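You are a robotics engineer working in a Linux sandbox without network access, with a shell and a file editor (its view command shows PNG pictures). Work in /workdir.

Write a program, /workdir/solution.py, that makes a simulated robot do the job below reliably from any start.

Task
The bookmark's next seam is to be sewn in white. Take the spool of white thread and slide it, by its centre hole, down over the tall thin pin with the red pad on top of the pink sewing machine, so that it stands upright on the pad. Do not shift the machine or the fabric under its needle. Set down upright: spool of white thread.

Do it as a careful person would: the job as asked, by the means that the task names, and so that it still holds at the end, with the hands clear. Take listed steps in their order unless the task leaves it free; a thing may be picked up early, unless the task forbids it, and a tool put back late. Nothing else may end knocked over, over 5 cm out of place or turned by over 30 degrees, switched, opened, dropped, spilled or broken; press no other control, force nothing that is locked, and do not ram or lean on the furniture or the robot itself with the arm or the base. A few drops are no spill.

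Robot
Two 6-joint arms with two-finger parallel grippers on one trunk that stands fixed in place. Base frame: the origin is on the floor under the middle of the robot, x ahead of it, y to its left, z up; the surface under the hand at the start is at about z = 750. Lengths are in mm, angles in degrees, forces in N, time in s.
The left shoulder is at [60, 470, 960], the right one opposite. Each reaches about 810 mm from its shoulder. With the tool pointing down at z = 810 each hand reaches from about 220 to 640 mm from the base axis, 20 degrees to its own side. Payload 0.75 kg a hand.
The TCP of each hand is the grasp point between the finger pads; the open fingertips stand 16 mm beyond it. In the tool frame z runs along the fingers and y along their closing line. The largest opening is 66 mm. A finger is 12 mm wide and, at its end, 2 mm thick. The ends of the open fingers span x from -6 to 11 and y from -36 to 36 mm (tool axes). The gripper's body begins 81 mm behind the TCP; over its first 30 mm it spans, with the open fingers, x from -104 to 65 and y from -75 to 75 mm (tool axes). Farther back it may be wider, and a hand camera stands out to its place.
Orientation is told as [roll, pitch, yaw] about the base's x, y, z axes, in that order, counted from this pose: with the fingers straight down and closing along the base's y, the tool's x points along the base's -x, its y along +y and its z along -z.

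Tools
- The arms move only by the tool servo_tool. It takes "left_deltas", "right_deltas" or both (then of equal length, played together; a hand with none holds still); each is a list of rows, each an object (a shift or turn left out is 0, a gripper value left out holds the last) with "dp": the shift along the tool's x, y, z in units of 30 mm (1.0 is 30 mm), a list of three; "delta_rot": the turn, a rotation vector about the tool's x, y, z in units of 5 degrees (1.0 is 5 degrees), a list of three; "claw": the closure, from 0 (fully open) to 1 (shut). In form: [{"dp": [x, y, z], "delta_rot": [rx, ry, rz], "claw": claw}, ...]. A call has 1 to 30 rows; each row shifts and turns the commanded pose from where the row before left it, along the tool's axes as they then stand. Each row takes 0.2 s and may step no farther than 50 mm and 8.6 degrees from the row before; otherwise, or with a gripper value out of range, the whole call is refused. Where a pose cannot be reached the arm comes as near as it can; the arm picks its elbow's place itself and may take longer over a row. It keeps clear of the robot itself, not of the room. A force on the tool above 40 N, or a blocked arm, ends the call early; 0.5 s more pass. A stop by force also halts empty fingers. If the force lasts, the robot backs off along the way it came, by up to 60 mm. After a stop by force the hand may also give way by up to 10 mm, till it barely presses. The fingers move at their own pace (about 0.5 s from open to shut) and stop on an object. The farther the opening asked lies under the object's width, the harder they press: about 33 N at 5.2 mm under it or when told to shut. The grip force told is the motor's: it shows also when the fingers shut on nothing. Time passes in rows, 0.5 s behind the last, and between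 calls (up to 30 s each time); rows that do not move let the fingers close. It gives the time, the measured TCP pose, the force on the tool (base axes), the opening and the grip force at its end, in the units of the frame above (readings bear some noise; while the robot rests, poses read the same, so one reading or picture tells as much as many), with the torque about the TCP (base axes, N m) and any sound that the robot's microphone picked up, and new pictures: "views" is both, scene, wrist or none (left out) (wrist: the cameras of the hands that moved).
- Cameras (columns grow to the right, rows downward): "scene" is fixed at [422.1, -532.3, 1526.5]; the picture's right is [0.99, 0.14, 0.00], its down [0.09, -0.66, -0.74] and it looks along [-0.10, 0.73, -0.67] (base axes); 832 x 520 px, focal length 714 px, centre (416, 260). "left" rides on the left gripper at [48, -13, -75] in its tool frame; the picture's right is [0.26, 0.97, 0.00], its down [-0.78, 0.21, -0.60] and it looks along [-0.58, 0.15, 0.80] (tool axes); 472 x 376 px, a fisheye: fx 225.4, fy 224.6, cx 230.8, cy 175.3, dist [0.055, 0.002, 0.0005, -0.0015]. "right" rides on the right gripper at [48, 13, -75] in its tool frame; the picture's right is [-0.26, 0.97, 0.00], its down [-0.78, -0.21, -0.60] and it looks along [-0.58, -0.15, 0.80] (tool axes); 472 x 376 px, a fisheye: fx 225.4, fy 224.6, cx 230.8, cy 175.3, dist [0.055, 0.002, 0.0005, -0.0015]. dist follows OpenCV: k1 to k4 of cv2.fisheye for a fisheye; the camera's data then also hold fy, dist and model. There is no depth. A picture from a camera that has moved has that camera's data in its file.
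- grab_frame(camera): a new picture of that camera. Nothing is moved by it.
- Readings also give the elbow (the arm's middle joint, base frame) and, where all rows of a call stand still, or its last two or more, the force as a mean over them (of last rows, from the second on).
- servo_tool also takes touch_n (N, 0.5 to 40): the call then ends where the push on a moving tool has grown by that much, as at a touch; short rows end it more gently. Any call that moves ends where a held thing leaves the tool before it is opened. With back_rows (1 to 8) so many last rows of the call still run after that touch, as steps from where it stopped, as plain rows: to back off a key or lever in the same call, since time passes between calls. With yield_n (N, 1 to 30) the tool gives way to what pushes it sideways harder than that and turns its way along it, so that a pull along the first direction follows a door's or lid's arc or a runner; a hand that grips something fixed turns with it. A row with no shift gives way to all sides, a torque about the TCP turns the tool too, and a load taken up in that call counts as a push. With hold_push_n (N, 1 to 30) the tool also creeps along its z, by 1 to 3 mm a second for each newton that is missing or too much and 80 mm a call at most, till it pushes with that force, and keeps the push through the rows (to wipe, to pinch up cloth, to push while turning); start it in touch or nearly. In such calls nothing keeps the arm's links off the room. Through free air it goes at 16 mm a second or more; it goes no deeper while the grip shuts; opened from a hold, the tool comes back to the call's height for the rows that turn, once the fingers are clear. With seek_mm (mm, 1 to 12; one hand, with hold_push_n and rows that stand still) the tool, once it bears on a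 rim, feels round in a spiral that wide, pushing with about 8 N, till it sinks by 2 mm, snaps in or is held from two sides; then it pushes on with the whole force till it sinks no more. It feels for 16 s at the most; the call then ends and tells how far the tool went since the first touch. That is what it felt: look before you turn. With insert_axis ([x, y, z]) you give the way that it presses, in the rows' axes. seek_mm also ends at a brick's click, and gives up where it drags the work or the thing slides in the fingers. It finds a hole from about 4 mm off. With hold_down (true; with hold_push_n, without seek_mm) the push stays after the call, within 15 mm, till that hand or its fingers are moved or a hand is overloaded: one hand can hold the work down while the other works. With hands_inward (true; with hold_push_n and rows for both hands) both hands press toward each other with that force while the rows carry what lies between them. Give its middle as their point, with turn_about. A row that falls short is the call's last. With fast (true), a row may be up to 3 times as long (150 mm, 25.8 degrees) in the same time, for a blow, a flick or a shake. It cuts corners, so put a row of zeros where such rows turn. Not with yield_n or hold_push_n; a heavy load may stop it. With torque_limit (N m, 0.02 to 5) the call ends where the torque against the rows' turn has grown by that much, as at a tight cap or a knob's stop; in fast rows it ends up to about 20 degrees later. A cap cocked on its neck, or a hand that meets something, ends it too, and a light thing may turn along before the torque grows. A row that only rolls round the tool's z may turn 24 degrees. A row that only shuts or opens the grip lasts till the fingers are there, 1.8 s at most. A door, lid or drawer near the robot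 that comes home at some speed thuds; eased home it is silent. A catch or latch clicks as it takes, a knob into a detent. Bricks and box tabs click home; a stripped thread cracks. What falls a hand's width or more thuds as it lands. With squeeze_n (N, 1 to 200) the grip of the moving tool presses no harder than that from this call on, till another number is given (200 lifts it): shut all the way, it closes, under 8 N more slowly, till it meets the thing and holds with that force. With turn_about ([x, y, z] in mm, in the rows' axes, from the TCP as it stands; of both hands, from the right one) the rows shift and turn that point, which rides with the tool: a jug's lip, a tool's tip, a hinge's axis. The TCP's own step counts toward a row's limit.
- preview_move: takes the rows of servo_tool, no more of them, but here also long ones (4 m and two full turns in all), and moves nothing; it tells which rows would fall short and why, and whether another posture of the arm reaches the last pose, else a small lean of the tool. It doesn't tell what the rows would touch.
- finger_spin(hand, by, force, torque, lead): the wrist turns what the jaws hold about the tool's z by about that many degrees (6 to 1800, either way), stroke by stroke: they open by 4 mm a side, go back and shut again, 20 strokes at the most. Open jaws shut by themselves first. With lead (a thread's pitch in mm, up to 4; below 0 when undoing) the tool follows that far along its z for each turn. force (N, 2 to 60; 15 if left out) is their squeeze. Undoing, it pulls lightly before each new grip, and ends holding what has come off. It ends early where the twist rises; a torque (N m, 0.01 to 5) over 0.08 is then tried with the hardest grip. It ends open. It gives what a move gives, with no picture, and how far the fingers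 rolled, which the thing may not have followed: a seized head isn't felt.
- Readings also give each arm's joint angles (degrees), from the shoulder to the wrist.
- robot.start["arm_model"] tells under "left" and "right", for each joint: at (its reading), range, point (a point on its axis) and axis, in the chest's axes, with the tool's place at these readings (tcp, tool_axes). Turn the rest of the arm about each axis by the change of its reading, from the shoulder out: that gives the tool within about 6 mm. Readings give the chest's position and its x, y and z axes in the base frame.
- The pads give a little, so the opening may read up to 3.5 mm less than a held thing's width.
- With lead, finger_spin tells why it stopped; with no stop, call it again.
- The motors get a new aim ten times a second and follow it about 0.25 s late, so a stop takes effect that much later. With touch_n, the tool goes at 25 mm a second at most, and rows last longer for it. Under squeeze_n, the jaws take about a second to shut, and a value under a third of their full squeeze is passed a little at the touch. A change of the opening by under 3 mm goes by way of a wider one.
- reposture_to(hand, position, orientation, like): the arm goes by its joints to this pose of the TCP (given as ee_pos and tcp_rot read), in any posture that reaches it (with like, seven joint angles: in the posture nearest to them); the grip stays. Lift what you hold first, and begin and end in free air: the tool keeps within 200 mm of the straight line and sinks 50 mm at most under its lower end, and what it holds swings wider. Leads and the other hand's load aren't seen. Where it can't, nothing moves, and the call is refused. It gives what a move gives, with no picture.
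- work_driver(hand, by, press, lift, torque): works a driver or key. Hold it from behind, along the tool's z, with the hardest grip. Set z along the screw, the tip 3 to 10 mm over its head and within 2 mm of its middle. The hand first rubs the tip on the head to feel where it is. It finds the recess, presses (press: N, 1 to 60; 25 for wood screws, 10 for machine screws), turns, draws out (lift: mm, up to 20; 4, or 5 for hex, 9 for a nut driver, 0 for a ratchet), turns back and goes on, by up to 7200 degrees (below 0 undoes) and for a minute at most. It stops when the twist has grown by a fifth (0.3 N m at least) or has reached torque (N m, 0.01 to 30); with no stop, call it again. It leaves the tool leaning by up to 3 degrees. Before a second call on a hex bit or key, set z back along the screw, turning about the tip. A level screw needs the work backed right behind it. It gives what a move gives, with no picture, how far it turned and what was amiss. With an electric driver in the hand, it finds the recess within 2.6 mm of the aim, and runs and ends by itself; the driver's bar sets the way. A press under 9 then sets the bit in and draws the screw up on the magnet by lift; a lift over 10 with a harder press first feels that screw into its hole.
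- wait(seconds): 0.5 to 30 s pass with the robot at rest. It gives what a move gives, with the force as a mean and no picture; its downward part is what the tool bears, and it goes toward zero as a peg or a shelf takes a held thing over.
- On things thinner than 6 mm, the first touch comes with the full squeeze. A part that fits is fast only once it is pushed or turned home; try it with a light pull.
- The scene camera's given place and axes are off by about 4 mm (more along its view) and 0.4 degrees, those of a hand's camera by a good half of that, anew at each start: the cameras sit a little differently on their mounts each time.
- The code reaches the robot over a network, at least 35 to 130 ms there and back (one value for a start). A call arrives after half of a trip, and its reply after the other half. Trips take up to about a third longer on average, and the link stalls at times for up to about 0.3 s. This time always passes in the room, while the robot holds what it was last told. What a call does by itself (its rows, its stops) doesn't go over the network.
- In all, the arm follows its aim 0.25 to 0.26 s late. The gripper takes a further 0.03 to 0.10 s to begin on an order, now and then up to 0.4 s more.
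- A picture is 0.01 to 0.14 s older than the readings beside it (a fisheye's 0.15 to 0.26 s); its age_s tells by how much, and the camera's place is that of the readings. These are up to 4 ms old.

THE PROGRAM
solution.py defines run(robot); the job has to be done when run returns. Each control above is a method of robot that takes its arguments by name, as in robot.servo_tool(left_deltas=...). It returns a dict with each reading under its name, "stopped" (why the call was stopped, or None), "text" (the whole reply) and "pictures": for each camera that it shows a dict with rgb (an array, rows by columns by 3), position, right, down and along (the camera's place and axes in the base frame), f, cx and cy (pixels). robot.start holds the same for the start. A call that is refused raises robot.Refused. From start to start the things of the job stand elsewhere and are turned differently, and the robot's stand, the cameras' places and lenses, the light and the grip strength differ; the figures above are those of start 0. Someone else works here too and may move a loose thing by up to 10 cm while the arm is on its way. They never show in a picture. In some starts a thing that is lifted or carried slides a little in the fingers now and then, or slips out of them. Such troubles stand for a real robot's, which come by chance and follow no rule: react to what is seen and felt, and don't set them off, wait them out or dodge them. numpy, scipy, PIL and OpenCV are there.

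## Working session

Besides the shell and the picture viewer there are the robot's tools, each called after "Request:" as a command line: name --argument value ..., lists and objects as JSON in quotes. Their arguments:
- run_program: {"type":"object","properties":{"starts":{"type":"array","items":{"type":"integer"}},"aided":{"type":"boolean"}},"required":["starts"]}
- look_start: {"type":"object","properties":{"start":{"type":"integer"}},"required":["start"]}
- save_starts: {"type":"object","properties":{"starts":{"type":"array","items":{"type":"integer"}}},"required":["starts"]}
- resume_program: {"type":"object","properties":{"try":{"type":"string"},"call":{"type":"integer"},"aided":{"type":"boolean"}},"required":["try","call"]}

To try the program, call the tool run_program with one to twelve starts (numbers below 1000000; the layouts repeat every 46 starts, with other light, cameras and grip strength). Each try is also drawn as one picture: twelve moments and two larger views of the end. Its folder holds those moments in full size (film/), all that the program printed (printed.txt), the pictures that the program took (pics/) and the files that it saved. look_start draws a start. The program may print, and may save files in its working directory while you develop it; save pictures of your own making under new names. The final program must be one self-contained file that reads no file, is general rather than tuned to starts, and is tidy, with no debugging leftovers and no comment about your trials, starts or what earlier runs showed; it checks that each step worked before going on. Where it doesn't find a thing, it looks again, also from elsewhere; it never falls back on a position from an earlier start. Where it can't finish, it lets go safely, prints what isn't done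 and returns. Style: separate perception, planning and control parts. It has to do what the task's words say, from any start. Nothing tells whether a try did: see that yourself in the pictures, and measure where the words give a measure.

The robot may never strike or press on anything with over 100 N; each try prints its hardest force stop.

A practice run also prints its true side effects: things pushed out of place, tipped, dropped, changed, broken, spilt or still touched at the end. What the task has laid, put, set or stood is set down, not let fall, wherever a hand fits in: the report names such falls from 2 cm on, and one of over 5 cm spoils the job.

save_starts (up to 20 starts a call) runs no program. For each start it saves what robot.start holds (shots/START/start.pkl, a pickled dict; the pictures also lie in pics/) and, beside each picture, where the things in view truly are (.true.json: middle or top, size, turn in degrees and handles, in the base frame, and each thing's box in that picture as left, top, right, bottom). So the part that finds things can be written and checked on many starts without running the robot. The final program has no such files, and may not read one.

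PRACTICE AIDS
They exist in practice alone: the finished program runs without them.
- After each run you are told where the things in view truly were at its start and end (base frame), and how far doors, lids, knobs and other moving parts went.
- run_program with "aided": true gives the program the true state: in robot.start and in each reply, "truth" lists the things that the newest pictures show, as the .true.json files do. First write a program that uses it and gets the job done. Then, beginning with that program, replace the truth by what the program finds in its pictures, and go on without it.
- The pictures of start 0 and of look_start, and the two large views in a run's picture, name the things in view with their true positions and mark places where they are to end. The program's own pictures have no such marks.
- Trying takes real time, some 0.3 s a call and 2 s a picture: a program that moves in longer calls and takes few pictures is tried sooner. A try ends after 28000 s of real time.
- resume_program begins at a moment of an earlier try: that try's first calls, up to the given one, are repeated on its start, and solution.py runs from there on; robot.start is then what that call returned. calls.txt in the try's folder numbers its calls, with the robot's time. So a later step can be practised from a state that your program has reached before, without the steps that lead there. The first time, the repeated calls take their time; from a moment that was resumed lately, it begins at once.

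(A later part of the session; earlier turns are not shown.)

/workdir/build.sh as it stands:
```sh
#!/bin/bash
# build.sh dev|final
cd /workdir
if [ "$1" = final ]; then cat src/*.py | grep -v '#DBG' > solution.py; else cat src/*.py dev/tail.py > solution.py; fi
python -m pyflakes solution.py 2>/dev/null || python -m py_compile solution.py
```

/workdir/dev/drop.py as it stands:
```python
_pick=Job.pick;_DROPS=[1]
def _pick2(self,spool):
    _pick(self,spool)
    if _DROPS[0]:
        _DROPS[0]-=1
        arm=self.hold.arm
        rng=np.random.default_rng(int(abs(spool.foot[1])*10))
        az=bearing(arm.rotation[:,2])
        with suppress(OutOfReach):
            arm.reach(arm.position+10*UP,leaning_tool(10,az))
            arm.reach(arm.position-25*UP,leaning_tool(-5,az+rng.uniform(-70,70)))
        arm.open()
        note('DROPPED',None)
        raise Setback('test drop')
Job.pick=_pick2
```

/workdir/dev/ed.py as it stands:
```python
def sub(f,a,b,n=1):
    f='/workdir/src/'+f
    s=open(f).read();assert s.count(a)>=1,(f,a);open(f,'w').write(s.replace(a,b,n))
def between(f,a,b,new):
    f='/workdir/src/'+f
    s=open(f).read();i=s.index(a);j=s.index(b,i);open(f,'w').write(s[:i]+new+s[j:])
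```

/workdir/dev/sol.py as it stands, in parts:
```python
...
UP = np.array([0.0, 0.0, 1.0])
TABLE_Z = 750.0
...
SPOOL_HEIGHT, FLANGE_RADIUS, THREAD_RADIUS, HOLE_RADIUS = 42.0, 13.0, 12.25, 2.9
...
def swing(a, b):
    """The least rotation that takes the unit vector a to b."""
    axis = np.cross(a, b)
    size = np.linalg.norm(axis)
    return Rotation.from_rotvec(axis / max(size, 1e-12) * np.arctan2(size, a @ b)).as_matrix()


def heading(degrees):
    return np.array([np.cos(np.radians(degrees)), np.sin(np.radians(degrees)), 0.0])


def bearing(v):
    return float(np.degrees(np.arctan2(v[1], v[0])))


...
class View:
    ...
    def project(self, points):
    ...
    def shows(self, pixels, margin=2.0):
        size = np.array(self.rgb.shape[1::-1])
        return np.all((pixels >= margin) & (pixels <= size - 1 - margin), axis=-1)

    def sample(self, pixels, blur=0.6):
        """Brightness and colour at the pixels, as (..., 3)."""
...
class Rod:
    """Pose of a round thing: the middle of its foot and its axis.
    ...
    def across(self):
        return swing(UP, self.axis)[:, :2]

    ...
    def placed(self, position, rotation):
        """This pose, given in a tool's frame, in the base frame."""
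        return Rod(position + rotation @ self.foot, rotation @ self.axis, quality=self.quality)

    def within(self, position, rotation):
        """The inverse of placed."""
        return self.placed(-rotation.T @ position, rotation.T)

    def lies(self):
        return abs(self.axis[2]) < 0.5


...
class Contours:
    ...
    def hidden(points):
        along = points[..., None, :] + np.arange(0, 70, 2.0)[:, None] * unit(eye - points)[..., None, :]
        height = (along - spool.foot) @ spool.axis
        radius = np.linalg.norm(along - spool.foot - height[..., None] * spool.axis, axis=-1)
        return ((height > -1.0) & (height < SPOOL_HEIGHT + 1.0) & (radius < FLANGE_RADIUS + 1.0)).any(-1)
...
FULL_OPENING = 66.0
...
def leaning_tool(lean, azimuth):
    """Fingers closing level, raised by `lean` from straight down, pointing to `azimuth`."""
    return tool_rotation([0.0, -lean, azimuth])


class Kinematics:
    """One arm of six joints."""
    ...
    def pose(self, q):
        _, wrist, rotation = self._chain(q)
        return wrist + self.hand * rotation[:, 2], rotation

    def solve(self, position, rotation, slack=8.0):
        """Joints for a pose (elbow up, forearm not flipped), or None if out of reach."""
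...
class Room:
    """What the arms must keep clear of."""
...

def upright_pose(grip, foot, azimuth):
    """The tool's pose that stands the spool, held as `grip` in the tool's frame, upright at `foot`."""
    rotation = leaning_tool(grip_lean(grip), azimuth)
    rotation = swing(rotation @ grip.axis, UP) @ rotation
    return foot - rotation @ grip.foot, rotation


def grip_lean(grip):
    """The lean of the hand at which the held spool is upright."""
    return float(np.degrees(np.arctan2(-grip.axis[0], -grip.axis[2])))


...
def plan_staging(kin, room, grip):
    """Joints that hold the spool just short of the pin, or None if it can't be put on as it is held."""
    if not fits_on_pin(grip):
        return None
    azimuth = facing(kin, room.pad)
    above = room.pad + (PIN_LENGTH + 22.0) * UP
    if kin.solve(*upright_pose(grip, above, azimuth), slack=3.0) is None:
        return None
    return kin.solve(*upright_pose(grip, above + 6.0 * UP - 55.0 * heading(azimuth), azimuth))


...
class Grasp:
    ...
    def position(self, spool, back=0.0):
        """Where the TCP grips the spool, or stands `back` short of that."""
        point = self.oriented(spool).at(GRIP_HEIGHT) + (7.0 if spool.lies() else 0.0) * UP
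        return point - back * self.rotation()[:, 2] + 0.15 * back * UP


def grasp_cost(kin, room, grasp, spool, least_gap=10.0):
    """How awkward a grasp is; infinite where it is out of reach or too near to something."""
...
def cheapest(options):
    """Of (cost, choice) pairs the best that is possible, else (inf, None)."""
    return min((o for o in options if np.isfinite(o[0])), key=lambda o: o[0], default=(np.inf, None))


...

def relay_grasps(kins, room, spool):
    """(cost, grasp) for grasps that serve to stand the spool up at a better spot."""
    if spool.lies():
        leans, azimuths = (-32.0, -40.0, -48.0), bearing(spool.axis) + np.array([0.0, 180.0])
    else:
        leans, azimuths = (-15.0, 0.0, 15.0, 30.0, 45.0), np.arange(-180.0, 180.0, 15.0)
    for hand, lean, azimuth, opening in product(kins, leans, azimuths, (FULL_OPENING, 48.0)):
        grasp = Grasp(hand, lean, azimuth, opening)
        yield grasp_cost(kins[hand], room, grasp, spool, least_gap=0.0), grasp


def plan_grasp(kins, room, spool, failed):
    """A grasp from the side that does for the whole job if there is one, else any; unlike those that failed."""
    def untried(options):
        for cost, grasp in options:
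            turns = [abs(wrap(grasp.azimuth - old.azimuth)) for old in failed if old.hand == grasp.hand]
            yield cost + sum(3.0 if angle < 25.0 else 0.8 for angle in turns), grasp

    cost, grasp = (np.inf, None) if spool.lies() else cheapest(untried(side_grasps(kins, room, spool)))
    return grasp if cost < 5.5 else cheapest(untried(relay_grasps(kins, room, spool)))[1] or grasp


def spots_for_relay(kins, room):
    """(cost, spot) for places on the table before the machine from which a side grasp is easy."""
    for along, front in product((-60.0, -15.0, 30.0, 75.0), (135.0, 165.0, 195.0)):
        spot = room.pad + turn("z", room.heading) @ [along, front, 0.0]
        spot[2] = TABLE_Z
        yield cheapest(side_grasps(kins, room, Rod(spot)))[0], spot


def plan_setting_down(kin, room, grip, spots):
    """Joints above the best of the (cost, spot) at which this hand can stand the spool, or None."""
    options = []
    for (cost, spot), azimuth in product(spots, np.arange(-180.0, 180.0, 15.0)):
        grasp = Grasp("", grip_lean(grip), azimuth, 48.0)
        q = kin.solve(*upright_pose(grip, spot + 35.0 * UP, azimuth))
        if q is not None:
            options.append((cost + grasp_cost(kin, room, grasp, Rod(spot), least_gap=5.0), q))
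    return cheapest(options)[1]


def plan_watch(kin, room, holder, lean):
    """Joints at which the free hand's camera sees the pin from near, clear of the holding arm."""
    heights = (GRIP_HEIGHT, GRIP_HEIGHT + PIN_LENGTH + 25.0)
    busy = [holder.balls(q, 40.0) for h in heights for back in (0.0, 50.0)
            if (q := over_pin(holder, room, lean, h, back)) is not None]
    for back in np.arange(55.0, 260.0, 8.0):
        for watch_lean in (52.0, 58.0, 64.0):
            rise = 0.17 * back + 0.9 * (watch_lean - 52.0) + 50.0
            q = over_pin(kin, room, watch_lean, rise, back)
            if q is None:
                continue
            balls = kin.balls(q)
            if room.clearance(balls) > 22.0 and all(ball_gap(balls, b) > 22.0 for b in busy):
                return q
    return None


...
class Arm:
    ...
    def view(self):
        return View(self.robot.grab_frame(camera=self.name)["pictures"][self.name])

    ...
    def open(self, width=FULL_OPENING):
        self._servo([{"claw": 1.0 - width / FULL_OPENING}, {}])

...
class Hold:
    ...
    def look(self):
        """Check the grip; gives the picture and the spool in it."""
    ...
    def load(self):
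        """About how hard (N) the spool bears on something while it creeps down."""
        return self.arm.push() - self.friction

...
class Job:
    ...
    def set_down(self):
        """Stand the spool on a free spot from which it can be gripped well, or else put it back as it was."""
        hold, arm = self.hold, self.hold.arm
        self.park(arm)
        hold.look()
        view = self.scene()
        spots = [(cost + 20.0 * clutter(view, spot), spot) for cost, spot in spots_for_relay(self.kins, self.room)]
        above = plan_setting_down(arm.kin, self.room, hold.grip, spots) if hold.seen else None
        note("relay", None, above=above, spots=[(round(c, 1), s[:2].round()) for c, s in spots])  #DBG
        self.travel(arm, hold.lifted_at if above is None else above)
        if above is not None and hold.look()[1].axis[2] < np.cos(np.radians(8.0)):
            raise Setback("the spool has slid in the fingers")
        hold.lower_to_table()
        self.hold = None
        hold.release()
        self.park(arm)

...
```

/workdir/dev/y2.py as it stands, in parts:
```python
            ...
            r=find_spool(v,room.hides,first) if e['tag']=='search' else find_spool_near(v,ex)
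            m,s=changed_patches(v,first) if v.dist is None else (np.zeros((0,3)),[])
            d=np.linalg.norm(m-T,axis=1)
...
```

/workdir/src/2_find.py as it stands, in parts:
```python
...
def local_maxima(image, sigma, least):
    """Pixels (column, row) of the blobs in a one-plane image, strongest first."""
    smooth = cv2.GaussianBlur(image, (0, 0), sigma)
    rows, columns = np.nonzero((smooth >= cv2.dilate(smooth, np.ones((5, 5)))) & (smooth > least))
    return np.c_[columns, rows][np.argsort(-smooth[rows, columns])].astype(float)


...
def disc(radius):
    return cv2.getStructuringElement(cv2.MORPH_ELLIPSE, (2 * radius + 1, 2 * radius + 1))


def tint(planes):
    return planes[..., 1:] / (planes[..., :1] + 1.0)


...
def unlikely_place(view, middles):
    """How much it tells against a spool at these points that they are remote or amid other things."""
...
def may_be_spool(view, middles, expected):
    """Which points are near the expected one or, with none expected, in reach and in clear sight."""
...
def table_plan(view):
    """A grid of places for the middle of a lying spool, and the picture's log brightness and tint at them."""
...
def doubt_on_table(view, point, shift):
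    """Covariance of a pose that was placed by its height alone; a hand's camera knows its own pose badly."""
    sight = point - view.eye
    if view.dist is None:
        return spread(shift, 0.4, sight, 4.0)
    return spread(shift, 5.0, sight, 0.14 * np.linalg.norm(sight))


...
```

View /workdir/view/y3.png

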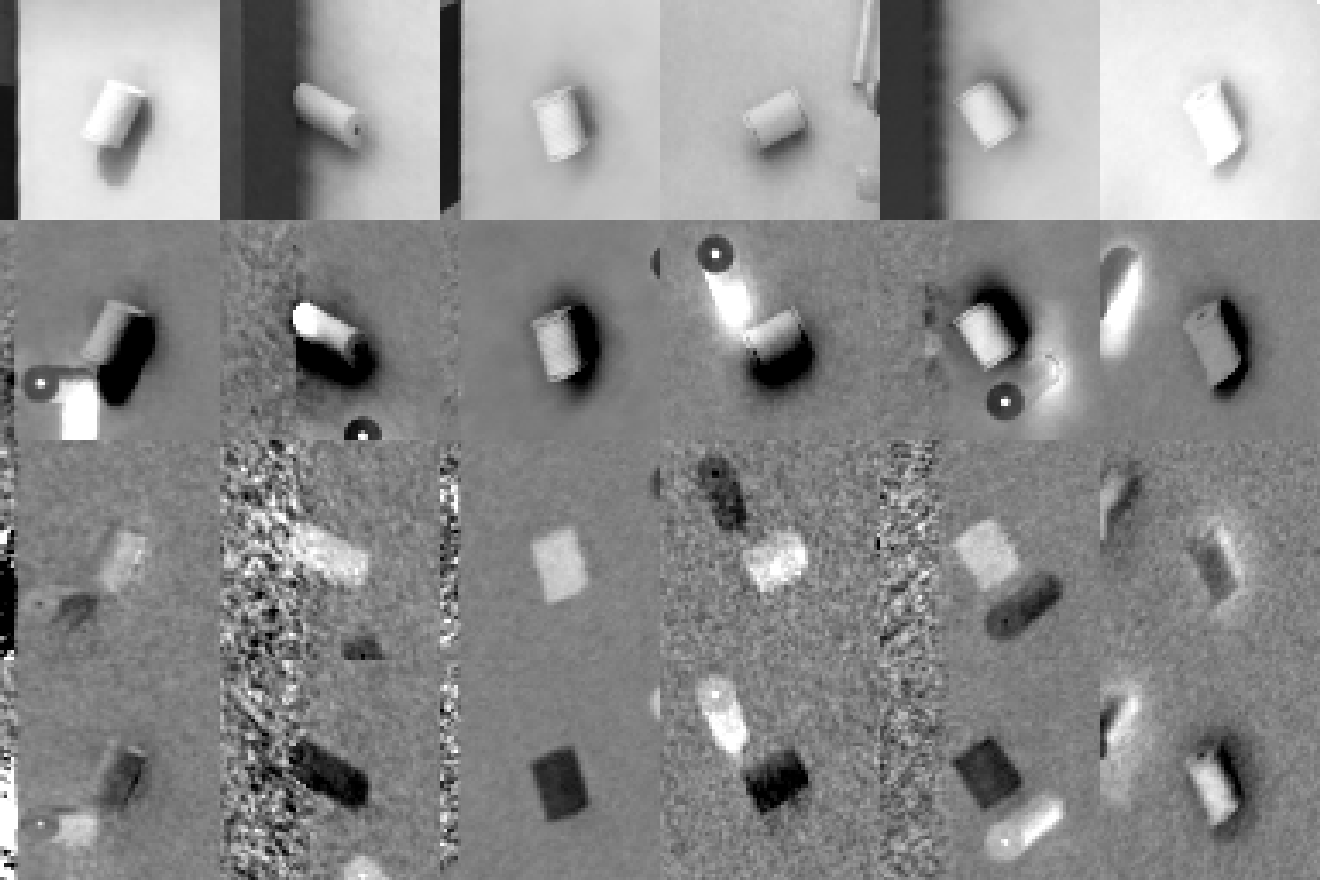

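```bash
cd /workdir/dev && python - <<'E'
from ed import *
between('2_find.py','def table_plan','def doubt_on_table','''def table_plan(view):
    """A grid of places for the middle of a lying spool, and the picture's log brightness and warmth at them."""
    xs, ys = np.arange(100.0, 850.0, 2.5), np.arange(-700.0, 700.0, 2.5)
    grid = np.stack(np.broadcast_arrays(xs, ys[:, None], TABLE_Z + FLANGE_RADIUS), -1)
    pixels = view.project(grid)
    planes = np.where(view.shows(pixels)[..., None], view.sample(pixels), np.float32([255.0, 0.0, 0.0]))
    return grid, np.log(planes[..., 0] + 10), tint(planes) @ np.float32([1.0, -1.0])


def lying_guess(view, middle, azimuth, merit=0.0):
    guess, sideways = Rod(middle - SPOOL_HEIGHT / 2 * heading(azimuth), heading(azimuth)), heading(azimuth + 90.0)
    turning = np.radians(15.0) * np.r_[-SPOOL_HEIGHT / 2 * sideways, sideways @ guess.across()]
    guess.cov = doubt_on_table(view, middle, [5.0, 5.0, 1.5]) + np.outer(turning, turning)
    guess.quality = merit
    return guess


def lying_guesses(view, hidden, earlier):
    """Poses of a lying spool at patches of the table that are paler than all around, or warmer than earlier."""
    grid, bright, warmth = table_plan(view)
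    ground = cv2.morphologyEx(bright, cv2.MORPH_OPEN, disc(9))
    patches, changed = (bright - ground) * (ground > np.log(80.0)), np.zeros_like(bright)
    if view.dist is None:
        _, old_bright, old_warmth = table_plan(earlier)
        lit = np.minimum(bright, old_bright) > np.log(70.0)
        patches = patches + 3.0 * cv2.GaussianBlur((warmth - old_warmth) * lit, (0, 0), 1.5)
        changed = np.minimum(2.0 * cv2.GaussianBlur(np.abs(bright - old_bright) * lit, (0, 0), 7.0), 0.2)
    patches = cv2.morphologyEx(patches, cv2.MORPH_OPEN, disc(2))
    columns, rows = local_maxima(patches, 3.0, 0.015).astype(int).T
    keep = may_be_spool(view, grid[rows, columns], None) & ~hidden(view.eye, grid[rows, columns])
    if not keep.any():
        return
    middles, strength, merit = (plane[rows[keep], columns[keep]] for plane in (grid, patches, changed))
    order = np.argsort(unlikely_place(view, middles) - np.minimum(strength, 0.2) - merit)
    for i, azimuth in product(order[:5], (0.0, 45.0, 90.0, 135.0)):
        yield lying_guess(view, middles[i], azimuth, merit[i])


''')
E
cd .. && sed -i 's/m,s=changed_patches(v,first) if v.dist is None else (np.zeros((0,3)),\[\])/m=np.array([g.at(21) for g in lying_guesses(v,room.hides,first)][::4]) if v.dist is None else np.zeros((0,3))/' dev/y2.py && python dev/y2.py; cut -c1-150 runs/019_start65/out.txt | grep -v ' arm ' | sed -n 18,60p
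```

```text
019_start37 35 search [279. -37. 763.] True -> ('1', np.True_, 0.72) old True 3.2s 5 (0, 1)
019_start37 39 look [279. -37. 763.] True -> ('4', np.True_, 0.67) old True 2.9s 0 
019_start37 98 search [385.  43. 771.] False -> ('2', np.False_, 0.75) old True 0.8s 5 (0, 9)
019_start37 102 look [385.  43. 771.] False -> ('40', np.False_, 0.87) old True 0.2s 0 
019_start38 73 search [ 198. -195.  763.] True -> ('6', np.True_, 0.48) old False 3.8s 5 (1, 6)
019_start39 34 search [283. -98. 763.] True -> ('9', np.True_, 0.73) old True 4.1s 5 (0, 8)
019_start39 38 look [283. -98. 763.] True -> ('24', np.True_, 0.63) old True 2.7s 0 
019_start40 34 search [376.  11. 763.] True -> ('6', np.True_, 0.77) old True 3.8s 5 (0, 4)
019_start40 40 look [376.  11. 763.] True -> ('12', np.True_, 0.71) old True 2.7s 0 
019_start40 54 search [356. -81. 763.] True -> ('4', np.True_, 0.67) old True 3.7s 5 (0, 1)
019_start40 58 look [356. -81. 763.] True -> ('22', np.True_, 0.57) old True 2.7s 0 
019_start40 117 search [344.  49. 771.] False -> ('5', np.False_, 0.79) old True 0.7s 5 (0, 8)
019_start40 121 look [344.  49. 771.] False -> ('28', np.False_, 0.8) old True 0.1s 0 
019_start41 48 search [216. -11. 763.] True -> ('9', np.True_, 0.68) old True 3.4s 5 (0, 10)
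019_start65 45 search [345.   9. 763.] True -> ('5', np.True_, 0.49) old False 4.4s 5 (0, 15)
019_start65 78 look [345.   9. 763.] True -> ('8', np.True_, 0.49) old True 2.9s 0 
[25|39] near [356.73  23.68 740.81] lean[ 0.52 -1.9 ] sd[0.32 0.42 0.24 0.39 0.46] spool.q=0.69 miss=[ 21.86 -47.48 -51.81] TRUE ([349.0, 17.0, 771.0]
[28|42] near [356.96  22.75 741.72] lean[ 0.54 -1.63] sd[0.24 0.29 0.14 0.34 0.36] spool.q=0.61 miss=[ 14.2  -22.99 -27.7 ] TRUE ([349.0, 17.0, 771.0]
[31|44] near [357.22  22.04 742.81] lean[ 0.04 -1.54] sd[0.19 0.23 0.11 0.59 0.67] spool.q=0.59 miss=[ 1.24 -0.66  2.  ] TRUE ([349.0, 17.0, 771.0], 0
[39|56] DROPPED
[39|56] SETBACK test drop
[44|66] on pad [519.49  69.99 968.1 ] lean[-1.65  3.06] sd[0.74 1.86 1.48 1.03 1.1 ] spool.q=0.16 miss=2.53 red=0.61
[45|66]   score score=0.43
[45|66]   score score=0.43
[45|66] search spool=None
[46|66]   score score=0.48
[46|66]   score score=0.48
[46|66] search spool=None
[49|75]   score score=0.48
[49|75]   score score=0.48
[49|75] search spool=None
[50|75]   score score=0.43
[50|75]   score score=0.43
[50|75] search spool=None
[53|84]   score score=0.48
[53|84]   score score=0.48
[53|84] search spool=None
[54|84]   score score=0.43
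[54|84]   score score=0.43
[54|84] search spool=None
[57|98]   score score=0.48
[57|98]   score score=0.48
[57|98] search spool=None
[58|98]   score score=0.43
[58|98]   score score=0.43
[58|98] search spool=None
[63|113]   score score=0.48
[63|113]   score score=0.48
[63|113] search spool=None
[64|113]   score score=0.43
[64|113]   score score=0.43
[64|113] search spool=None
[67|123]   score score=0.48
[67|123]   score score=0.48
[67|123] search spool=None
[70|130]   score score=0.48
[70|130]   score score=0.48
[70|130] search spool=None
[71|130]   score score=0.43
```

```bash
cd /workdir/dev && python - <<'E'
from ed import *
between('4_plan.py','def upright_pose','def grip_lean','''def holding_pose(grip, spool, azimuth):
    """The tool's pose that gives the spool, held as `grip` in the tool's frame, that upright or lying pose."""
    rotation = leaning_tool(holding_lean(grip, spool), azimuth)
    rotation = swing(rotation @ grip.axis, spool.axis) @ rotation
    return spool.foot - rotation @ grip.foot, rotation


def holding_lean(grip, spool):
    return grip_lean(grip) - (90.0 if spool.lies() else 0.0)


''')
sub('4_plan.py','upright_pose(grip, above, azimuth)','holding_pose(grip, Rod(above), azimuth)')
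sub('4_plan.py','upright_pose(grip, above + 6.0 * UP - 55.0 * heading(azimuth), azimuth)','holding_pose(grip, Rod(above + 6.0 * UP - 55.0 * heading(azimuth)), azimuth)')
between('4_plan.py','def relay_grasps','def plan_grasp','''def relay_grasps(kins, room, spool):
    """(cost, grasp) for grasps that serve to take the spool to a better spot, and if they can to stand it up."""
    if spool.lies():
        leans, azimuths = (-48.0, -40.0, -32.0, -15.0, 0.0, 15.0), bearing(spool.axis) + np.array([0.0, 180.0])
    else:
        leans, azimuths = (-15.0, 0.0, 15.0, 30.0, 45.0), np.arange(-180.0, 180.0, 15.0)
    for hand, lean, azimuth, opening in product(kins, leans, azimuths, (FULL_OPENING, 48.0, 38.0)):
        grasp = Grasp(hand, lean, azimuth, opening)
        stays_lying = spool.lies() and lean > -30.0
        yield grasp_cost(kins[hand], room, grasp, spool, least_gap=0.0) + 4.0 * stays_lying, grasp


''')
between('4_plan.py','def plan_setting_down','def plan_watch','''def plan_setting_down(kin, room, grip, spots):
    """Joints above the best of the (cost, spot) at which this hand can stand the spool, or else lay it; or None."""
    options = []
    for (cost, spot), azimuth in product(spots, np.arange(-180.0, 180.0, 15.0)):
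        laid = Rod(spot + FLANGE_RADIUS * UP - SPOOL_HEIGHT / 2 * heading(azimuth), heading(azimuth))
        raising = 10.0 + grasp_cost(kin, room, Grasp("", -40.0, azimuth, FULL_OPENING), laid)
        for spool, later in ((Rod(spot), 0.0), (laid, raising)):
            q = kin.solve(*holding_pose(grip, Rod(spool.foot + 35.0 * UP, spool.axis), azimuth))
            if q is not None:
                grasp = Grasp("", holding_lean(grip, spool), azimuth, 48.0)
                options.append((cost + later + grasp_cost(kin, room, grasp, spool, least_gap=5.0), q))
    return cheapest(options)[1]


''')
sub('7_job.py','''hold.look()[1].axis[2] < np.cos(np.radians(8.0)):''','''8.0 < np.degrees(np.arccos(hold.look()[1].axis[2])) < 75.0:''')
sub('7_job.py','"""Stand the spool on a free spot from','"""Set the spool on a free spot from')
E
cd .. && cat > dev/y4.py <<'E'
import sys;sys.path.insert(0,'/workdir/dev')
from dbg import *
S=load();S.note=lambda *a,**k:None
from sol import *
st=pickle.load(open('/workdir/shots/41/start.pkl','rb'))
kins={n:Kinematics(n,st) for n in('left','right')}
room=Room(np.array([522.,60,969]),90)
for x in (190,198,210,230,260,320,400,430):
    row=''
    for y in (-200,-10,150):
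        for az in (0,30,60,90,120,150):
            sp=Rod(np.array([x,y,763.])-21*heading(az),heading(az));g=plan_grasp(kins,room,sp,[])
            row+=' ---- ' if g is None else f' {g.hand[0]}{g.lean:+03.0f}{"F" if g.opening>60 else "m" if g.opening>40 else "n"}'
        row+=' |'
    print(x,row,flush=True)
spots=list(spots_for_relay(kins,room))
for h in kins:
  for lean in(-40,-15,0,15):
    g=Grasp(h,lean,0,48);sp=Rod(np.array([300,0,763.]),heading(0));grip=sp.within(g.position(sp),g.rotation())
    t0=time.time();q=plan_setting_down(kins[h],room,grip,spots)
    if q is None: print(h,lean,None);continue
    s=grip.placed(*kins[h].pose(q));print(h,lean,s.foot,s.axis,q,time.time()-t0)
E
python dev/y4.py
```

```text
190  r-32F ----  ----  ----  ----  ----  | r-32F ----  ----  ----  ----  ----  | l-32F ----  ----  ----  ----  ----  |
198  r-32F r-32n ----  ----  ----  r-32n | r-32F l-32n ----  ----  ----  r-32n | l-32F l-32n ----  ----  ----  l-32n |
210  r-40F r-32n ----  ----  ----  r-32n | r-32F l-32n ----  ----  ----  r-32n | l-32F l-32n ----  ----  ----  l-32n |
230  r-40F r-32F r-40F ----  r-40F r-40F | r-15F l-32F l-40F ----  r-40F r-40F | l-15F l-40F l-40F ----  l-40F l-32F |
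260  r-40F r-32F r-40F r-32F r-40F r-40F | r+00F r+00F l-40F r-32F r-40F r-32F | l+00F l-32F l-40F l-32F l-32F l+00F |
320  r-40F r-32F r-40F r-40F r-40F r-40F | r+15F r+15F r+00F r-40F l-40F l+15F | l+15F l+15F l-40F l-32F l-40F l+15F |
400  r-32F r-40F r-40F r-40F r-40F r-40F | l-32F r-40F r-40n r-48n l-40F r-40F | l-32F l-40F l-40F ----  l-40n l-40F |
430  r-40F r-40F r-40F r-40F r-40F r-40F | l-40F r-32n ----  ----  ----  l-32n | l-40F l-32n ----  ----  ----  l-32n |
left -40 [327.   0. 785.] [ 0. -0.  1.] [-60.57  31.54 113.27  -1.7  -14.81   1.28] 0.6218023300170898
left -15 [367.5  153.19 798.  ] [-0.5  -0.87  0.  ] [-55.03  35.51  89.4   15.34  62.41  56.96] 0.591832160949707
left 0 [332.44 155.28 798.  ] [-0.26 -0.97 -0.  ] [-51.98  29.11  99.81   0.    51.09  53.02] 0.5704874992370605
left 15 [332.44 155.28 798.  ] [-0.26 -0.97  0.  ] [-46.09  25.85 107.54 -19.97  40.47  73.47] 0.4821951389312744
right -40 [357.  45. 785.] [-0. -0.  1.] [60.04 37.91 99.45  0.23 -7.36 -0.2 ] 0.39879584312438965
right -15 [327.  21. 798.] [ 0. -1.  0.] [ 57.14  39.3   82.14  11.18  46.42 140.28] 0.32897281646728516
right 0 [321.56  20.28 798.  ] [ 0.26 -0.97 -0.  ] [ 60.03  47.09  65.63   0.    67.28 135.03] 0.31905460357666016
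right 15 None
```

```bash
cd /workdir && ./build.sh dev && cat dev/drop.py >> solution.py && python -m py_compile solution.py && echo ok
```

```text
ok
```

Request:
run_program --starts '[38,41,461,462,463,464]' --aided true

```text
start 38: the program ran to its end; ended at 191 s after 165 calls; force stops 0; side effects: spool white tipped; picture: runs/020_start38/film.png
truly, at the start (base frame, mm): spool of white thread middle [235.0, -106.0, 771.0], turned -48.0 degrees; spool pin top [472.0, 110.0, 969.0], turned -90.0 degrees; spindle cap middle [417.0, 101.0, 925.0], turned -90.0 degrees; thread tension knob middle [416.0, 150.0, 924.0], turned to 135.0 degrees (shut 0.0, open 270.0); top thread bobbin middle [425.0, 101.0, 924.0], turned -90.0 degrees; sewing light button middle [435.0, 58.0, 930.0], slid to -0.0 (shut 0.0, open 2.0); bobbin winder spindle middle [472.0, 68.0, 974.0], turned to -0.0 degrees (shut 0.0, open 360.0); handwheel middle [466.0, 7.0, 908.0], turned to -0.0 degrees (shut 0.0, open 360.0); start and stop button middle [421.0, 50.0, 854.0], slid to -0.0 (shut 0.0, open 2.0); sewing machine middle [464.0, 129.0, 879.0], turned -90.0 degrees; bobbin cover middle [435.0, 180.0, 802.0], slid to 0.0 (shut 0.0, open 34.0); presser foot middle [475.0, 179.0, 820.0], slid to 0.5 (shut 0.0, open 7.0); dotted fabric piece middle [461.0, 214.0, 802.0], its own corners [[417.0, 255.0, 795.0], [417.0, 173.0, 804.0], [505.0, 173.0, 804.0], [505.0, 254.0, 790.0]], 96% lying open; lint brush middle [391.0, -66.0, 754.0], turned -82.0 degrees
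truly, at the end (base frame, mm): spool of white thread middle [472.0, 110.0, 990.0], turned -140.0 degrees; spool pin top [472.0, 110.0, 969.0], turned -90.0 degrees; thread take-up lever middle [438.0, 167.0, 942.0], turned to 0.1 degrees (shut 0.0, open 60.0); thread tension knob middle [416.0, 150.0, 924.0], turned to 135.0 degrees (shut 0.0, open 270.0); spindle cap middle [417.0, 101.0, 925.0], turned -90.0 degrees; top thread bobbin middle [425.0, 101.0, 924.0], turned -90.0 degrees; needle bar middle [470.0, 179.0, 854.0], slid to -0.0 (shut 0.0, open 15.0); bobbin winder spindle middle [472.0, 68.0, 974.0], turned to -0.0 degrees (shut 0.0, open 360.0); yellow-headed pin middle [458.0, 219.0, 805.0], turned -89.0 degrees; dotted fabric piece middle [461.0, 214.0, 802.0], its own corners [[417.0, 255.0, 795.0], [417.0, 173.0, 804.0], [505.0, 173.0, 804.0], [505.0, 254.0, 789.0]], 96% lying open; sewing light button middle [435.0, 58.0, 930.0], slid to -0.0 (shut 0.0, open 2.0); floral fabric piece middle [462.0, 215.0, 800.0], its own corners [[418.0, 254.0, 788.0], [418.0, 174.0, 803.0], [506.0, 174.0, 803.0], [506.0, 254.0, 788.0]], 98% lying open; presser foot middle [475.0, 179.0, 820.0], slid to 0.5 (shut 0.0, open 7.0); bobbin cover middle [435.0, 180.0, 802.0], slid to 0.0 (shut 0.0, open 34.0); checked cotton middle [495.0, -375.0, 764.0], its own corners [[412.0, -272.0, 768.0], [409.0, -466.0, 763.0], [566.0, -473.0, 763.0], [569.0, -279.0, 764.0]], 100% lying open; wool pressing mat middle [490.0, -370.0, 756.0], turned -90.0 degrees
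truly, parts that move: thread tension knob turns from 0 (shut) to 270 (open) degrees: 135 at the start, 135 to 135 on the way, 135 at the end; sewing light button slides from 0 (shut) to 2 (open) mm: -0 at the start, -0 to -0 on the way, -0 at the end; bobbin winder spindle turns from 0 (shut) to 360 (open) degrees: -0 at the start, -0 to -0 on the way, -0 at the end; handwheel turns from 0 (shut) to 360 (open) degrees: -0 at the start, -0 to -0 on the way, -0 at the end; start and stop button slides from 0 (shut) to 2 (open) mm: -0 at the start, -0 to -0 on the way, -0 at the end; bobbin cover slides from 0 (shut) to 34 (open) mm: 0 at the start, 0 to 0 on the way, 0 at the end; presser foot slides from 0 (shut) to 7 (open) mm: 0.5 at the start, 0.5 to 0.5 on the way, 0.5 at the end; speed switch slides from 0 (shut) to 10 (open) mm: 0 at the start, 0 to 0 on the way, 0 at the end
Trying again: the spool is no longer where it was
Trying again: test drop
Trying again: the spool is not in the hand
Trying again: stopped in row 1 (right hand): the held thing left the tool; the commanded pose is now the measured one
Done: the spool of white thread stands on the pad, over the pin.

start 41: the program ran to its end; ended at 38 s after 32 calls; force stops 0; side effects: spool white tipped; spool of white thread was let fall 4 cm into its place; picture: runs/020_start41/film.png
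truly, at the start (base frame, mm): spool of white thread middle [249.0, 23.0, 771.0], turned -118.0 degrees; spool pin top [522.0, 60.0, 969.0], turned -90.0 degrees; thread tension knob middle [466.0, 100.0, 924.0], turned to 135.0 degrees (shut 0.0, open 270.0); sewing light button middle [485.0, 8.0, 930.0], slid to -0.0 (shut 0.0, open 2.0); spindle cap middle [467.0, 51.0, 925.0], turned -90.0 degrees; top thread bobbin middle [475.0, 51.0, 924.0], turned -90.0 degrees; bobbin winder spindle middle [522.0, 18.0, 974.0], turned to -0.0 degrees (shut 0.0, open 360.0); handwheel middle [516.0, -43.0, 908.0], turned to -0.0 degrees (shut 0.0, open 360.0); start and stop button middle [471.0, 0.0, 854.0], slid to -0.0 (shut 0.0, open 2.0); bobbin cover middle [484.0, 130.0, 802.0], slid to 0.0 (shut 0.0, open 34.0); presser foot lever middle [558.0, 127.0, 859.0], turned to -0.0 degrees (shut 0.0, open 75.0); sewing machine middle [514.0, 79.0, 879.0], turned -90.0 degrees; presser foot middle [525.0, 129.0, 820.0], slid to 0.5 (shut 0.0, open 7.0); dotted fabric piece middle [511.0, 164.0, 802.0], its own corners [[467.0, 205.0, 795.0], [467.0, 123.0, 804.0], [555.0, 123.0, 804.0], [554.0, 204.0, 790.0]], 96% lying open; floral fabric piece middle [512.0, 165.0, 800.0], its own corners [[468.0, 204.0, 788.0], [468.0, 124.0, 803.0], [556.0, 124.0, 803.0], [556.0, 205.0, 789.0]], 98% lying open; lint brush middle [441.0, -116.0, 754.0], turned -82.0 degrees
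truly, at the end (base frame, mm): spool of white thread middle [198.0, -60.0, 763.0], turned -35.0 degrees; spool pin top [522.0, 60.0, 969.0], turned -90.0 degrees; thread tension knob middle [466.0, 100.0, 924.0], turned to 135.0 degrees (shut 0.0, open 270.0); spindle cap middle [467.0, 51.0, 925.0], turned -90.0 degrees; top thread bobbin middle [475.0, 51.0, 924.0], turned -90.0 degrees; needle bar middle [520.0, 129.0, 854.0], slid to 0.1 (shut 0.0, open 15.0); checked cotton middle [545.0, -425.0, 764.0], its own corners [[462.0, -322.0, 768.0], [459.0, -516.0, 763.0], [616.0, -523.0, 763.0], [619.0, -329.0, 764.0]], 100% lying open; wool pressing mat middle [540.0, -420.0, 756.0], turned -90.0 degrees; handwheel middle [516.0, -43.0, 908.0], turned to -0.0 degrees (shut 0.0, open 360.0); dotted fabric piece middle [511.0, 164.0, 802.0], its own corners [[467.0, 205.0, 795.0], [467.0, 123.0, 804.0], [555.0, 123.0, 804.0], [554.0, 204.0, 790.0]], 96% lying open; floral fabric piece middle [512.0, 165.0, 800.0], its own corners [[468.0, 204.0, 788.0], [468.0, 124.0, 803.0], [556.0, 124.0, 803.0], [556.0, 205.0, 789.0]], 98% lying open; presser foot lever middle [558.0, 127.0, 859.0], turned to -0.0 degrees (shut 0.0, open 75.0); bobbin winder spindle middle [522.0, 18.0, 974.0], turned to -0.0 degrees (shut 0.0, open 360.0); bobbin cover middle [484.0, 130.0, 802.0], slid to 0.0 (shut 0.0, open 34.0); presser foot middle [525.0, 129.0, 820.0], slid to 0.5 (shut 0.0, open 7.0); lint brush middle [441.0, -116.0, 754.0], turned -82.0 degrees
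truly, parts that move: thread tension knob turns from 0 (shut) to 270 (open) degrees: 135 at the start, 135 to 135 on the way, 135 at the end; sewing light button slides from 0 (shut) to 2 (open) mm: -0 at the start, -0 to -0 on the way, -0 at the end; bobbin winder spindle turns from 0 (shut) to 360 (open) degrees: -0 at the start, -0 to -0 on the way, -0 at the end; handwheel turns from 0 (shut) to 360 (open) degrees: -0 at the start, -0 to -0 on the way, -0 at the end; start and stop button slides from 0 (shut) to 2 (open) mm: -0 at the start, -0 to -0 on the way, -0 at the end; bobbin cover slides from 0 (shut) to 34 (open) mm: 0 at the start, 0 to 0 on the way, 0 at the end; presser foot lever turns from 0 (shut) to 75 (open) degrees: -0 at the start, -0 to -0 on the way, -0 at the end; presser foot slides from 0 (shut) to 7 (open) mm: 0.5 at the start, 0.5 to 0.5 on the way, 0.5 at the end
Trying again: test drop
Not done: the spool of white thread is not on the pin, as the spool is out of reach

start 461: the program ran to its end; ended at 45 s after 37 calls; force stops 0; side effects: spool white tipped; spool white was dropped, not set down; spool of white thread was let fall 8 cm into its place; picture: runs/020_start461/film.png
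truly, at the start (base frame, mm): spool of white thread middle [264.0, -126.0, 771.0], turned 179.0 degrees; spool pin top [522.0, 60.0, 969.0], turned -90.0 degrees; spindle cap middle [467.0, 51.0, 925.0], turned -90.0 degrees; thread tension knob middle [466.0, 100.0, 924.0], turned to 135.0 degrees (shut 0.0, open 270.0); top thread bobbin middle [475.0, 51.0, 924.0], turned -90.0 degrees; sewing light button middle [485.0, 8.0, 930.0], slid to -0.0 (shut 0.0, open 2.0); bobbin winder spindle middle [522.0, 18.0, 974.0], turned to -0.0 degrees (shut 0.0, open 360.0); handwheel middle [516.0, -43.0, 908.0], turned to -0.0 degrees (shut 0.0, open 360.0); start and stop button middle [471.0, 0.0, 854.0], slid to -0.0 (shut 0.0, open 2.0); sewing machine middle [514.0, 79.0, 879.0], turned -90.0 degrees; bobbin cover middle [484.0, 130.0, 802.0], slid to 0.0 (shut 0.0, open 34.0); lint brush middle [441.0, -116.0, 754.0], turned -82.0 degrees; presser foot lever middle [558.0, 127.0, 859.0], turned to -0.0 degrees (shut 0.0, open 75.0); presser foot middle [525.0, 129.0, 820.0], slid to 0.5 (shut 0.0, open 7.0); dotted fabric piece middle [511.0, 164.0, 802.0], its own corners [[467.0, 205.0, 795.0], [467.0, 123.0, 804.0], [555.0, 123.0, 804.0], [554.0, 204.0, 790.0]], 96% lying open; floral fabric piece middle [512.0, 165.0, 800.0], its own corners [[468.0, 204.0, 788.0], [468.0, 124.0, 803.0], [556.0, 124.0, 803.0], [556.0, 205.0, 789.0]], 98% lying open
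truly, at the end (base frame, mm): spool of white thread middle [213.0, -22.0, 763.0], turned -171.0 degrees; spool pin top [522.0, 60.0, 969.0], turned -90.0 degrees; thread tension knob middle [466.0, 100.0, 924.0], turned to 135.0 degrees (shut 0.0, open 270.0); spindle cap middle [467.0, 51.0, 925.0], turned -90.0 degrees; top thread bobbin middle [475.0, 51.0, 924.0], turned -90.0 degrees; checked cotton middle [545.0, -425.0, 764.0], its own corners [[462.0, -322.0, 768.0], [459.0, -516.0, 763.0], [616.0, -523.0, 763.0], [619.0, -329.0, 764.0]], 100% lying open; wool pressing mat middle [540.0, -420.0, 756.0], turned -90.0 degrees; handwheel middle [516.0, -43.0, 908.0], turned to -0.0 degrees (shut 0.0, open 360.0); dotted fabric piece middle [511.0, 164.0, 802.0], its own corners [[467.0, 205.0, 795.0], [467.0, 123.0, 804.0], [555.0, 123.0, 804.0], [554.0, 204.0, 790.0]], 96% lying open; floral fabric piece middle [512.0, 165.0, 800.0], its own corners [[468.0, 204.0, 788.0], [468.0, 124.0, 803.0], [556.0, 124.0, 803.0], [556.0, 205.0, 789.0]], 98% lying open; presser foot lever middle [558.0, 127.0, 859.0], turned to -0.0 degrees (shut 0.0, open 75.0); bobbin winder spindle middle [522.0, 18.0, 974.0], turned to -0.0 degrees (shut 0.0, open 360.0); bobbin cover middle [484.0, 130.0, 802.0], slid to 0.0 (shut 0.0, open 34.0); presser foot middle [525.0, 129.0, 820.0], slid to 0.5 (shut 0.0, open 7.0)
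truly, parts that move: thread tension knob turns from 0 (shut) to 270 (open) degrees: 135 at the start, 135 to 135 on the way, 135 at the end; sewing light button slides from 0 (shut) to 2 (open) mm: -0 at the start, -0 to -0 on the way, -0 at the end; bobbin winder spindle turns from 0 (shut) to 360 (open) degrees: -0 at the start, -0 to -0 on the way, -0 at the end; handwheel turns from 0 (shut) to 360 (open) degrees: -0 at the start, -0 to -0 on the way, -0 at the end; start and stop button slides from 0 (shut) to 2 (open) mm: -0 at the start, -0 to -0 on the way, -0 at the end; bobbin cover slides from 0 (shut) to 34 (open) mm: 0 at the start, 0 to 0 on the way, 0 at the end; presser foot lever turns from 0 (shut) to 75 (open) degrees: -0 at the start, -0 to -0 on the way, -0 at the end; presser foot slides from 0 (shut) to 7 (open) mm: 0.5 at the start, 0.5 to 0.5 on the way, 0.5 at the end
Trying again: test drop
Not done: the spool of white thread is not on the pin, as the spool is out of reach

start 462: the program ran to its end; ended at 165 s after 144 calls; force stops 0; side effects: spool white tipped; picture: runs/020_start462/film.png
truly, at the start (base frame, mm): spool of white thread middle [375.0, -41.0, 771.0], turned 116.0 degrees; spool pin top [522.0, 60.0, 969.0], turned -90.0 degrees; thread tension knob middle [466.0, 100.0, 924.0], turned to 135.0 degrees (shut 0.0, open 270.0); spindle cap middle [467.0, 51.0, 925.0], turned -90.0 degrees; top thread bobbin middle [475.0, 51.0, 924.0], turned -90.0 degrees; sewing light button middle [485.0, 8.0, 930.0], slid to -0.0 (shut 0.0, open 2.0); bobbin winder spindle middle [522.0, 18.0, 974.0], turned to -0.0 degrees (shut 0.0, open 360.0); speed switch middle [478.0, -1.0, 905.0], slid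 to 0.0 (shut 0.0, open 10.0); handwheel middle [516.0, -43.0, 908.0], turned to -0.0 degrees (shut 0.0, open 360.0); start and stop button middle [471.0, 0.0, 854.0], slid to -0.0 (shut 0.0, open 2.0); sewing machine middle [514.0, 79.0, 879.0], turned -90.0 degrees; bobbin cover middle [484.0, 130.0, 802.0], slid to 0.0 (shut 0.0, open 34.0); presser foot lever middle [558.0, 127.0, 859.0], turned to -0.0 degrees (shut 0.0, open 75.0); presser foot middle [525.0, 129.0, 820.0], slid to 0.5 (shut 0.0, open 7.0); dotted fabric piece middle [511.0, 164.0, 802.0], its own corners [[467.0, 205.0, 795.0], [467.0, 123.0, 804.0], [555.0, 123.0, 804.0], [554.0, 204.0, 790.0]], 96% lying open; floral fabric piece middle [512.0, 165.0, 800.0], its own corners [[468.0, 204.0, 788.0], [468.0, 124.0, 803.0], [556.0, 124.0, 803.0], [556.0, 205.0, 789.0]], 98% lying open
truly, at the end (base frame, mm): spool of white thread middle [523.0, 61.0, 990.0], turned -26.0 degrees; spool pin top [523.0, 61.0, 969.0], turned -90.0 degrees; thread take-up lever middle [488.0, 118.0, 942.0], turned to 0.2 degrees (shut 0.0, open 60.0); thread tension knob middle [467.0, 100.0, 924.0], turned to 135.0 degrees (shut 0.0, open 270.0); spindle cap middle [467.0, 51.0, 925.0], turned -90.0 degrees; top thread bobbin middle [476.0, 51.0, 924.0], turned -90.0 degrees; needle bar middle [520.0, 129.0, 854.0], slid to 0.1 (shut 0.0, open 15.0); checked cotton middle [545.0, -425.0, 764.0], its own corners [[462.0, -322.0, 768.0], [459.0, -516.0, 763.0], [616.0, -523.0, 763.0], [619.0, -329.0, 764.0]], 100% lying open; wool pressing mat middle [540.0, -420.0, 756.0], turned -90.0 degrees; dotted fabric piece middle [511.0, 165.0, 802.0], its own corners [[466.0, 205.0, 793.0], [467.0, 123.0, 804.0], [555.0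, 123.0, 804.0], [554.0, 205.0, 790.0]], 99% lying open; floral fabric piece middle [512.0, 165.0, 800.0], its own corners [[468.0, 204.0, 788.0], [468.0, 124.0, 803.0], [556.0, 124.0, 803.0], [555.0, 205.0, 789.0]], 98% lying open; presser foot lever middle [558.0, 128.0, 859.0], turned to -0.0 degrees (shut 0.0, open 75.0); bobbin winder spindle middle [523.0, 19.0, 974.0], turned to 0.0 degrees (shut 0.0, open 360.0); bobbin cover middle [485.0, 130.0, 802.0], slid to 0.0 (shut 0.0, open 34.0); presser foot middle [525.0, 129.0, 820.0], slid to 0.5 (shut 0.0, open 7.0); sewing light button middle [486.0, 8.0, 930.0], slid to -0.0 (shut 0.0, open 2.0)
truly, parts that move: thread tension knob turns from 0 (shut) to 270 (open) degrees: 135 at the start, 135 to 135 on the way, 135 at the end; sewing light button slides from 0 (shut) to 2 (open) mm: -0 at the start, -0 to -0 on the way, -0 at the end; bobbin winder spindle turns from 0 (shut) to 360 (open) degrees: -0 at the start, -0 to -0 on the way, 0 at the end; speed switch slides from 0 (shut) to 10 (open) mm: 0 at the start, 0 to 0 on the way, 0 at the end; handwheel turns from 0 (shut) to 360 (open) degrees: -0 at the start, -0 to -0 on the way, 0 at the end; start and stop button slides from 0 (shut) to 2 (open) mm: -0 at the start, -0 to -0 on the way, -0 at the end; bobbin cover slides from 0 (shut) to 34 (open) mm: 0 at the start, 0 to 0 on the way, 0 at the end; presser foot lever turns from 0 (shut) to 75 (open) degrees: -0 at the start, -0 to -0 on the way, -0 at the end
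Trying again: the spool is no longer where it was
Trying again: test drop
Done: the spool of white thread stands on the pad, over the pin.

start 463: the program ran to its end; ended at 191 s after 143 calls; force stops 0; side effects: none; picture: runs/020_start463/film.png
truly, at the start (base frame, mm): spool of white thread middle [438.0, -116.0, 771.0], turned 120.0 degrees; spool pin top [572.0, 60.0, 969.0], turned -90.0 degrees; thread tension knob middle [516.0, 100.0, 924.0], turned to 135.0 degrees (shut 0.0, open 270.0); spindle cap middle [517.0, 51.0, 925.0], turned -90.0 degrees; top thread bobbin middle [525.0, 51.0, 924.0], turned -90.0 degrees; sewing light button middle [535.0, 8.0, 930.0], slid to -0.0 (shut 0.0, open 2.0); bobbin winder spindle middle [572.0, 18.0, 974.0], turned to -0.0 degrees (shut 0.0, open 360.0); start and stop button middle [521.0, 0.0, 854.0], slid to -0.0 (shut 0.0, open 2.0); handwheel middle [566.0, -43.0, 908.0], turned to -0.0 degrees (shut 0.0, open 360.0); sewing machine middle [564.0, 79.0, 879.0], turned -90.0 degrees; bobbin cover middle [534.0, 130.0, 802.0], slid to 0.0 (shut 0.0, open 34.0); presser foot middle [575.0, 129.0, 820.0], slid to 0.5 (shut 0.0, open 7.0); lint brush middle [491.0, -116.0, 754.0], turned -82.0 degrees; presser foot lever middle [608.0, 127.0, 859.0], turned to -0.0 degrees (shut 0.0, open 75.0); dotted fabric piece middle [561.0, 164.0, 802.0], its own corners [[517.0, 205.0, 795.0], [517.0, 123.0, 804.0], [605.0, 123.0, 804.0], [604.0, 204.0, 790.0]], 96% lying open; floral fabric piece middle [562.0, 165.0, 800.0], its own corners [[518.0, 204.0, 788.0], [518.0, 124.0, 803.0], [606.0, 124.0, 803.0], [606.0, 205.0, 789.0]], 98% lying open
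truly, at the end (base frame, mm): spool of white thread middle [572.0, 60.0, 990.0], turned 33.0 degrees; spool pin top [572.0, 60.0, 969.0], turned -90.0 degrees; thread take-up lever middle [538.0, 117.0, 941.0], turned to 0.3 degrees (shut 0.0, open 60.0); thread tension knob middle [516.0, 100.0, 924.0], turned to 135.0 degrees (shut 0.0, open 270.0); spindle cap middle [517.0, 51.0, 925.0], turned -90.0 degrees; top thread bobbin middle [525.0, 51.0, 924.0], turned -90.0 degrees; needle bar middle [570.0, 129.0, 854.0], slid to 0.2 (shut 0.0, open 15.0)
truly, parts that move: thread tension knob turns from 0 (shut) to 270 (open) degrees: 135 at the start, 135 to 135 on the way, 135 at the end; sewing light button slides from 0 (shut) to 2 (open) mm: -0 at the start, -0 to -0 on the way, -0 at the end; bobbin winder spindle turns from 0 (shut) to 360 (open) degrees: -0 at the start, -0 to -0 on the way, -0 at the end; start and stop button slides from 0 (shut) to 2 (open) mm: -0 at the start, -0 to -0 on the way, -0 at the end; handwheel turns from 0 (shut) to 360 (open) degrees: -0 at the start, -0 to -0 on the way, -0 at the end; bobbin cover slides from 0 (shut) to 34 (open) mm: 0 at the start, 0 to 0 on the way, 0 at the end; presser foot slides from 0 (shut) to 7 (open) mm: 0.5 at the start, 0.5 to 0.5 on the way, 0.5 at the end; presser foot lever turns from 0 (shut) to 75 (open) degrees: -0 at the start, -0 to -0 on the way, -0 at the end
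Trying again: the spool is no longer where it was
Trying again: test drop
Done: the spool of white thread stands on the pad, over the pin.

start 464: the program ran to its end; ended at 160 s after 138 calls; force stops 0; side effects: spool white tipped; picture: runs/020_start464/film.png
truly, at the start (base frame, mm): spool of white thread middle [332.0, -18.0, 771.0], turned 74.0 degrees; spool pin top [472.0, 10.0, 969.0], turned -90.0 degrees; bobbin winder spindle middle [472.0, -32.0, 974.0], turned to -0.0 degrees (shut 0.0, open 360.0); handwheel middle [466.0, -93.0, 908.0], turned to -0.0 degrees (shut 0.0, open 360.0); thread tension knob middle [416.0, 50.0, 924.0], turned to 135.0 degrees (shut 0.0, open 270.0); spindle cap middle [417.0, 1.0, 925.0], turned -90.0 degrees; top thread bobbin middle [425.0, 1.0, 924.0], turned -90.0 degrees; sewing machine middle [464.0, 29.0, 879.0], turned -90.0 degrees; lint brush middle [391.0, -166.0, 754.0], turned -82.0 degrees; presser foot lever middle [508.0, 77.0, 859.0], turned to -0.0 degrees (shut 0.0, open 75.0); bobbin cover middle [435.0, 80.0, 802.0], slid to 0.0 (shut 0.0, open 34.0); presser foot middle [475.0, 79.0, 820.0], slid to 0.5 (shut 0.0, open 7.0); dotted fabric piece middle [461.0, 114.0, 802.0], its own corners [[417.0, 155.0, 795.0], [417.0, 73.0, 804.0], [505.0, 73.0, 804.0], [505.0, 154.0, 790.0]], 96% lying open; fabric offcut middle [575.0, -252.0, 750.0], its own corners [[548.0, -230.0, 750.0], [561.0, -279.0, 750.0], [601.0, -275.0, 750.0], [589.0, -226.0, 750.0]], 100% lying open
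truly, at the end (base frame, mm): spool of white thread middle [473.0, 9.0, 990.0], turned 84.0 degrees; spool pin top [472.0, 10.0, 969.0], turned -90.0 degrees; thread take-up lever middle [438.0, 67.0, 942.0], turned to 0.1 degrees (shut 0.0, open 60.0); handwheel middle [466.0, -93.0, 908.0], turned to -0.0 degrees (shut 0.0, open 360.0); thread tension knob middle [416.0, 50.0, 924.0], turned to 135.0 degrees (shut 0.0, open 270.0); sewing light button middle [435.0, -42.0, 930.0], slid to -0.0 (shut 0.0, open 2.0); bobbin winder spindle middle [472.0, -32.0, 974.0], turned to -0.0 degrees (shut 0.0, open 360.0); speed switch middle [428.0, -51.0, 905.0], slid to 0.0 (shut 0.0, open 10.0); checked cotton middle [495.0, -475.0, 764.0], its own corners [[412.0, -372.0, 768.0], [409.0, -566.0, 763.0], [566.0, -573.0, 763.0], [569.0, -379.0, 764.0]], 100% lying open; wool pressing mat middle [490.0, -470.0, 756.0], turned -90.0 degrees; lint brush middle [391.0, -166.0, 754.0], turned -82.0 degrees; pin dish middle [530.0, 380.0, 756.0], turned -90.0 degrees; start and stop button middle [421.0, -50.0, 854.0], slid to -0.0 (shut 0.0, open 2.0); spindle cap middle [417.0, 1.0, 925.0], turned -90.0 degrees; top thread bobbin middle [425.0, 1.0, 924.0], turned -90.0 degrees; empty bobbin middle [529.0, 490.0, 760.0], turned -90.0 degrees
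truly, parts that move: bobbin winder spindle turns from 0 (shut) to 360 (open) degrees: -0 at the start, -0 to -0 on the way, -0 at the end; handwheel turns from 0 (shut) to 360 (open) degrees: -0 at the start, -0 to -0 on the way, -0 at the end; thread tension knob turns from 0 (shut) to 270 (open) degrees: 135 at the start, 135 to 135 on the way, 135 at the end; presser foot lever turns from 0 (shut) to 75 (open) degrees: -0 at the start, -0 to -0 on the way, -0 at the end; bobbin cover slides from 0 (shut) to 34 (open) mm: 0 at the start, 0 to 0 on the way, 0 at the end; presser foot slides from 0 (shut) to 7 (open) mm: 0.5 at the start, 0.5 to 0.5 on the way, 0.5 at the end; speed switch slides from 0 (shut) to 10 (open) mm: 0 at the start, 0 to 0 on the way, 0 at the end; sewing light button slides from 0 (shut) to 2 (open) mm: -0 at the start, -0 to -0 on the way, -0 at the end
Trying again: test drop
Done: the spool of white thread stands on the pad, over the pin.
```

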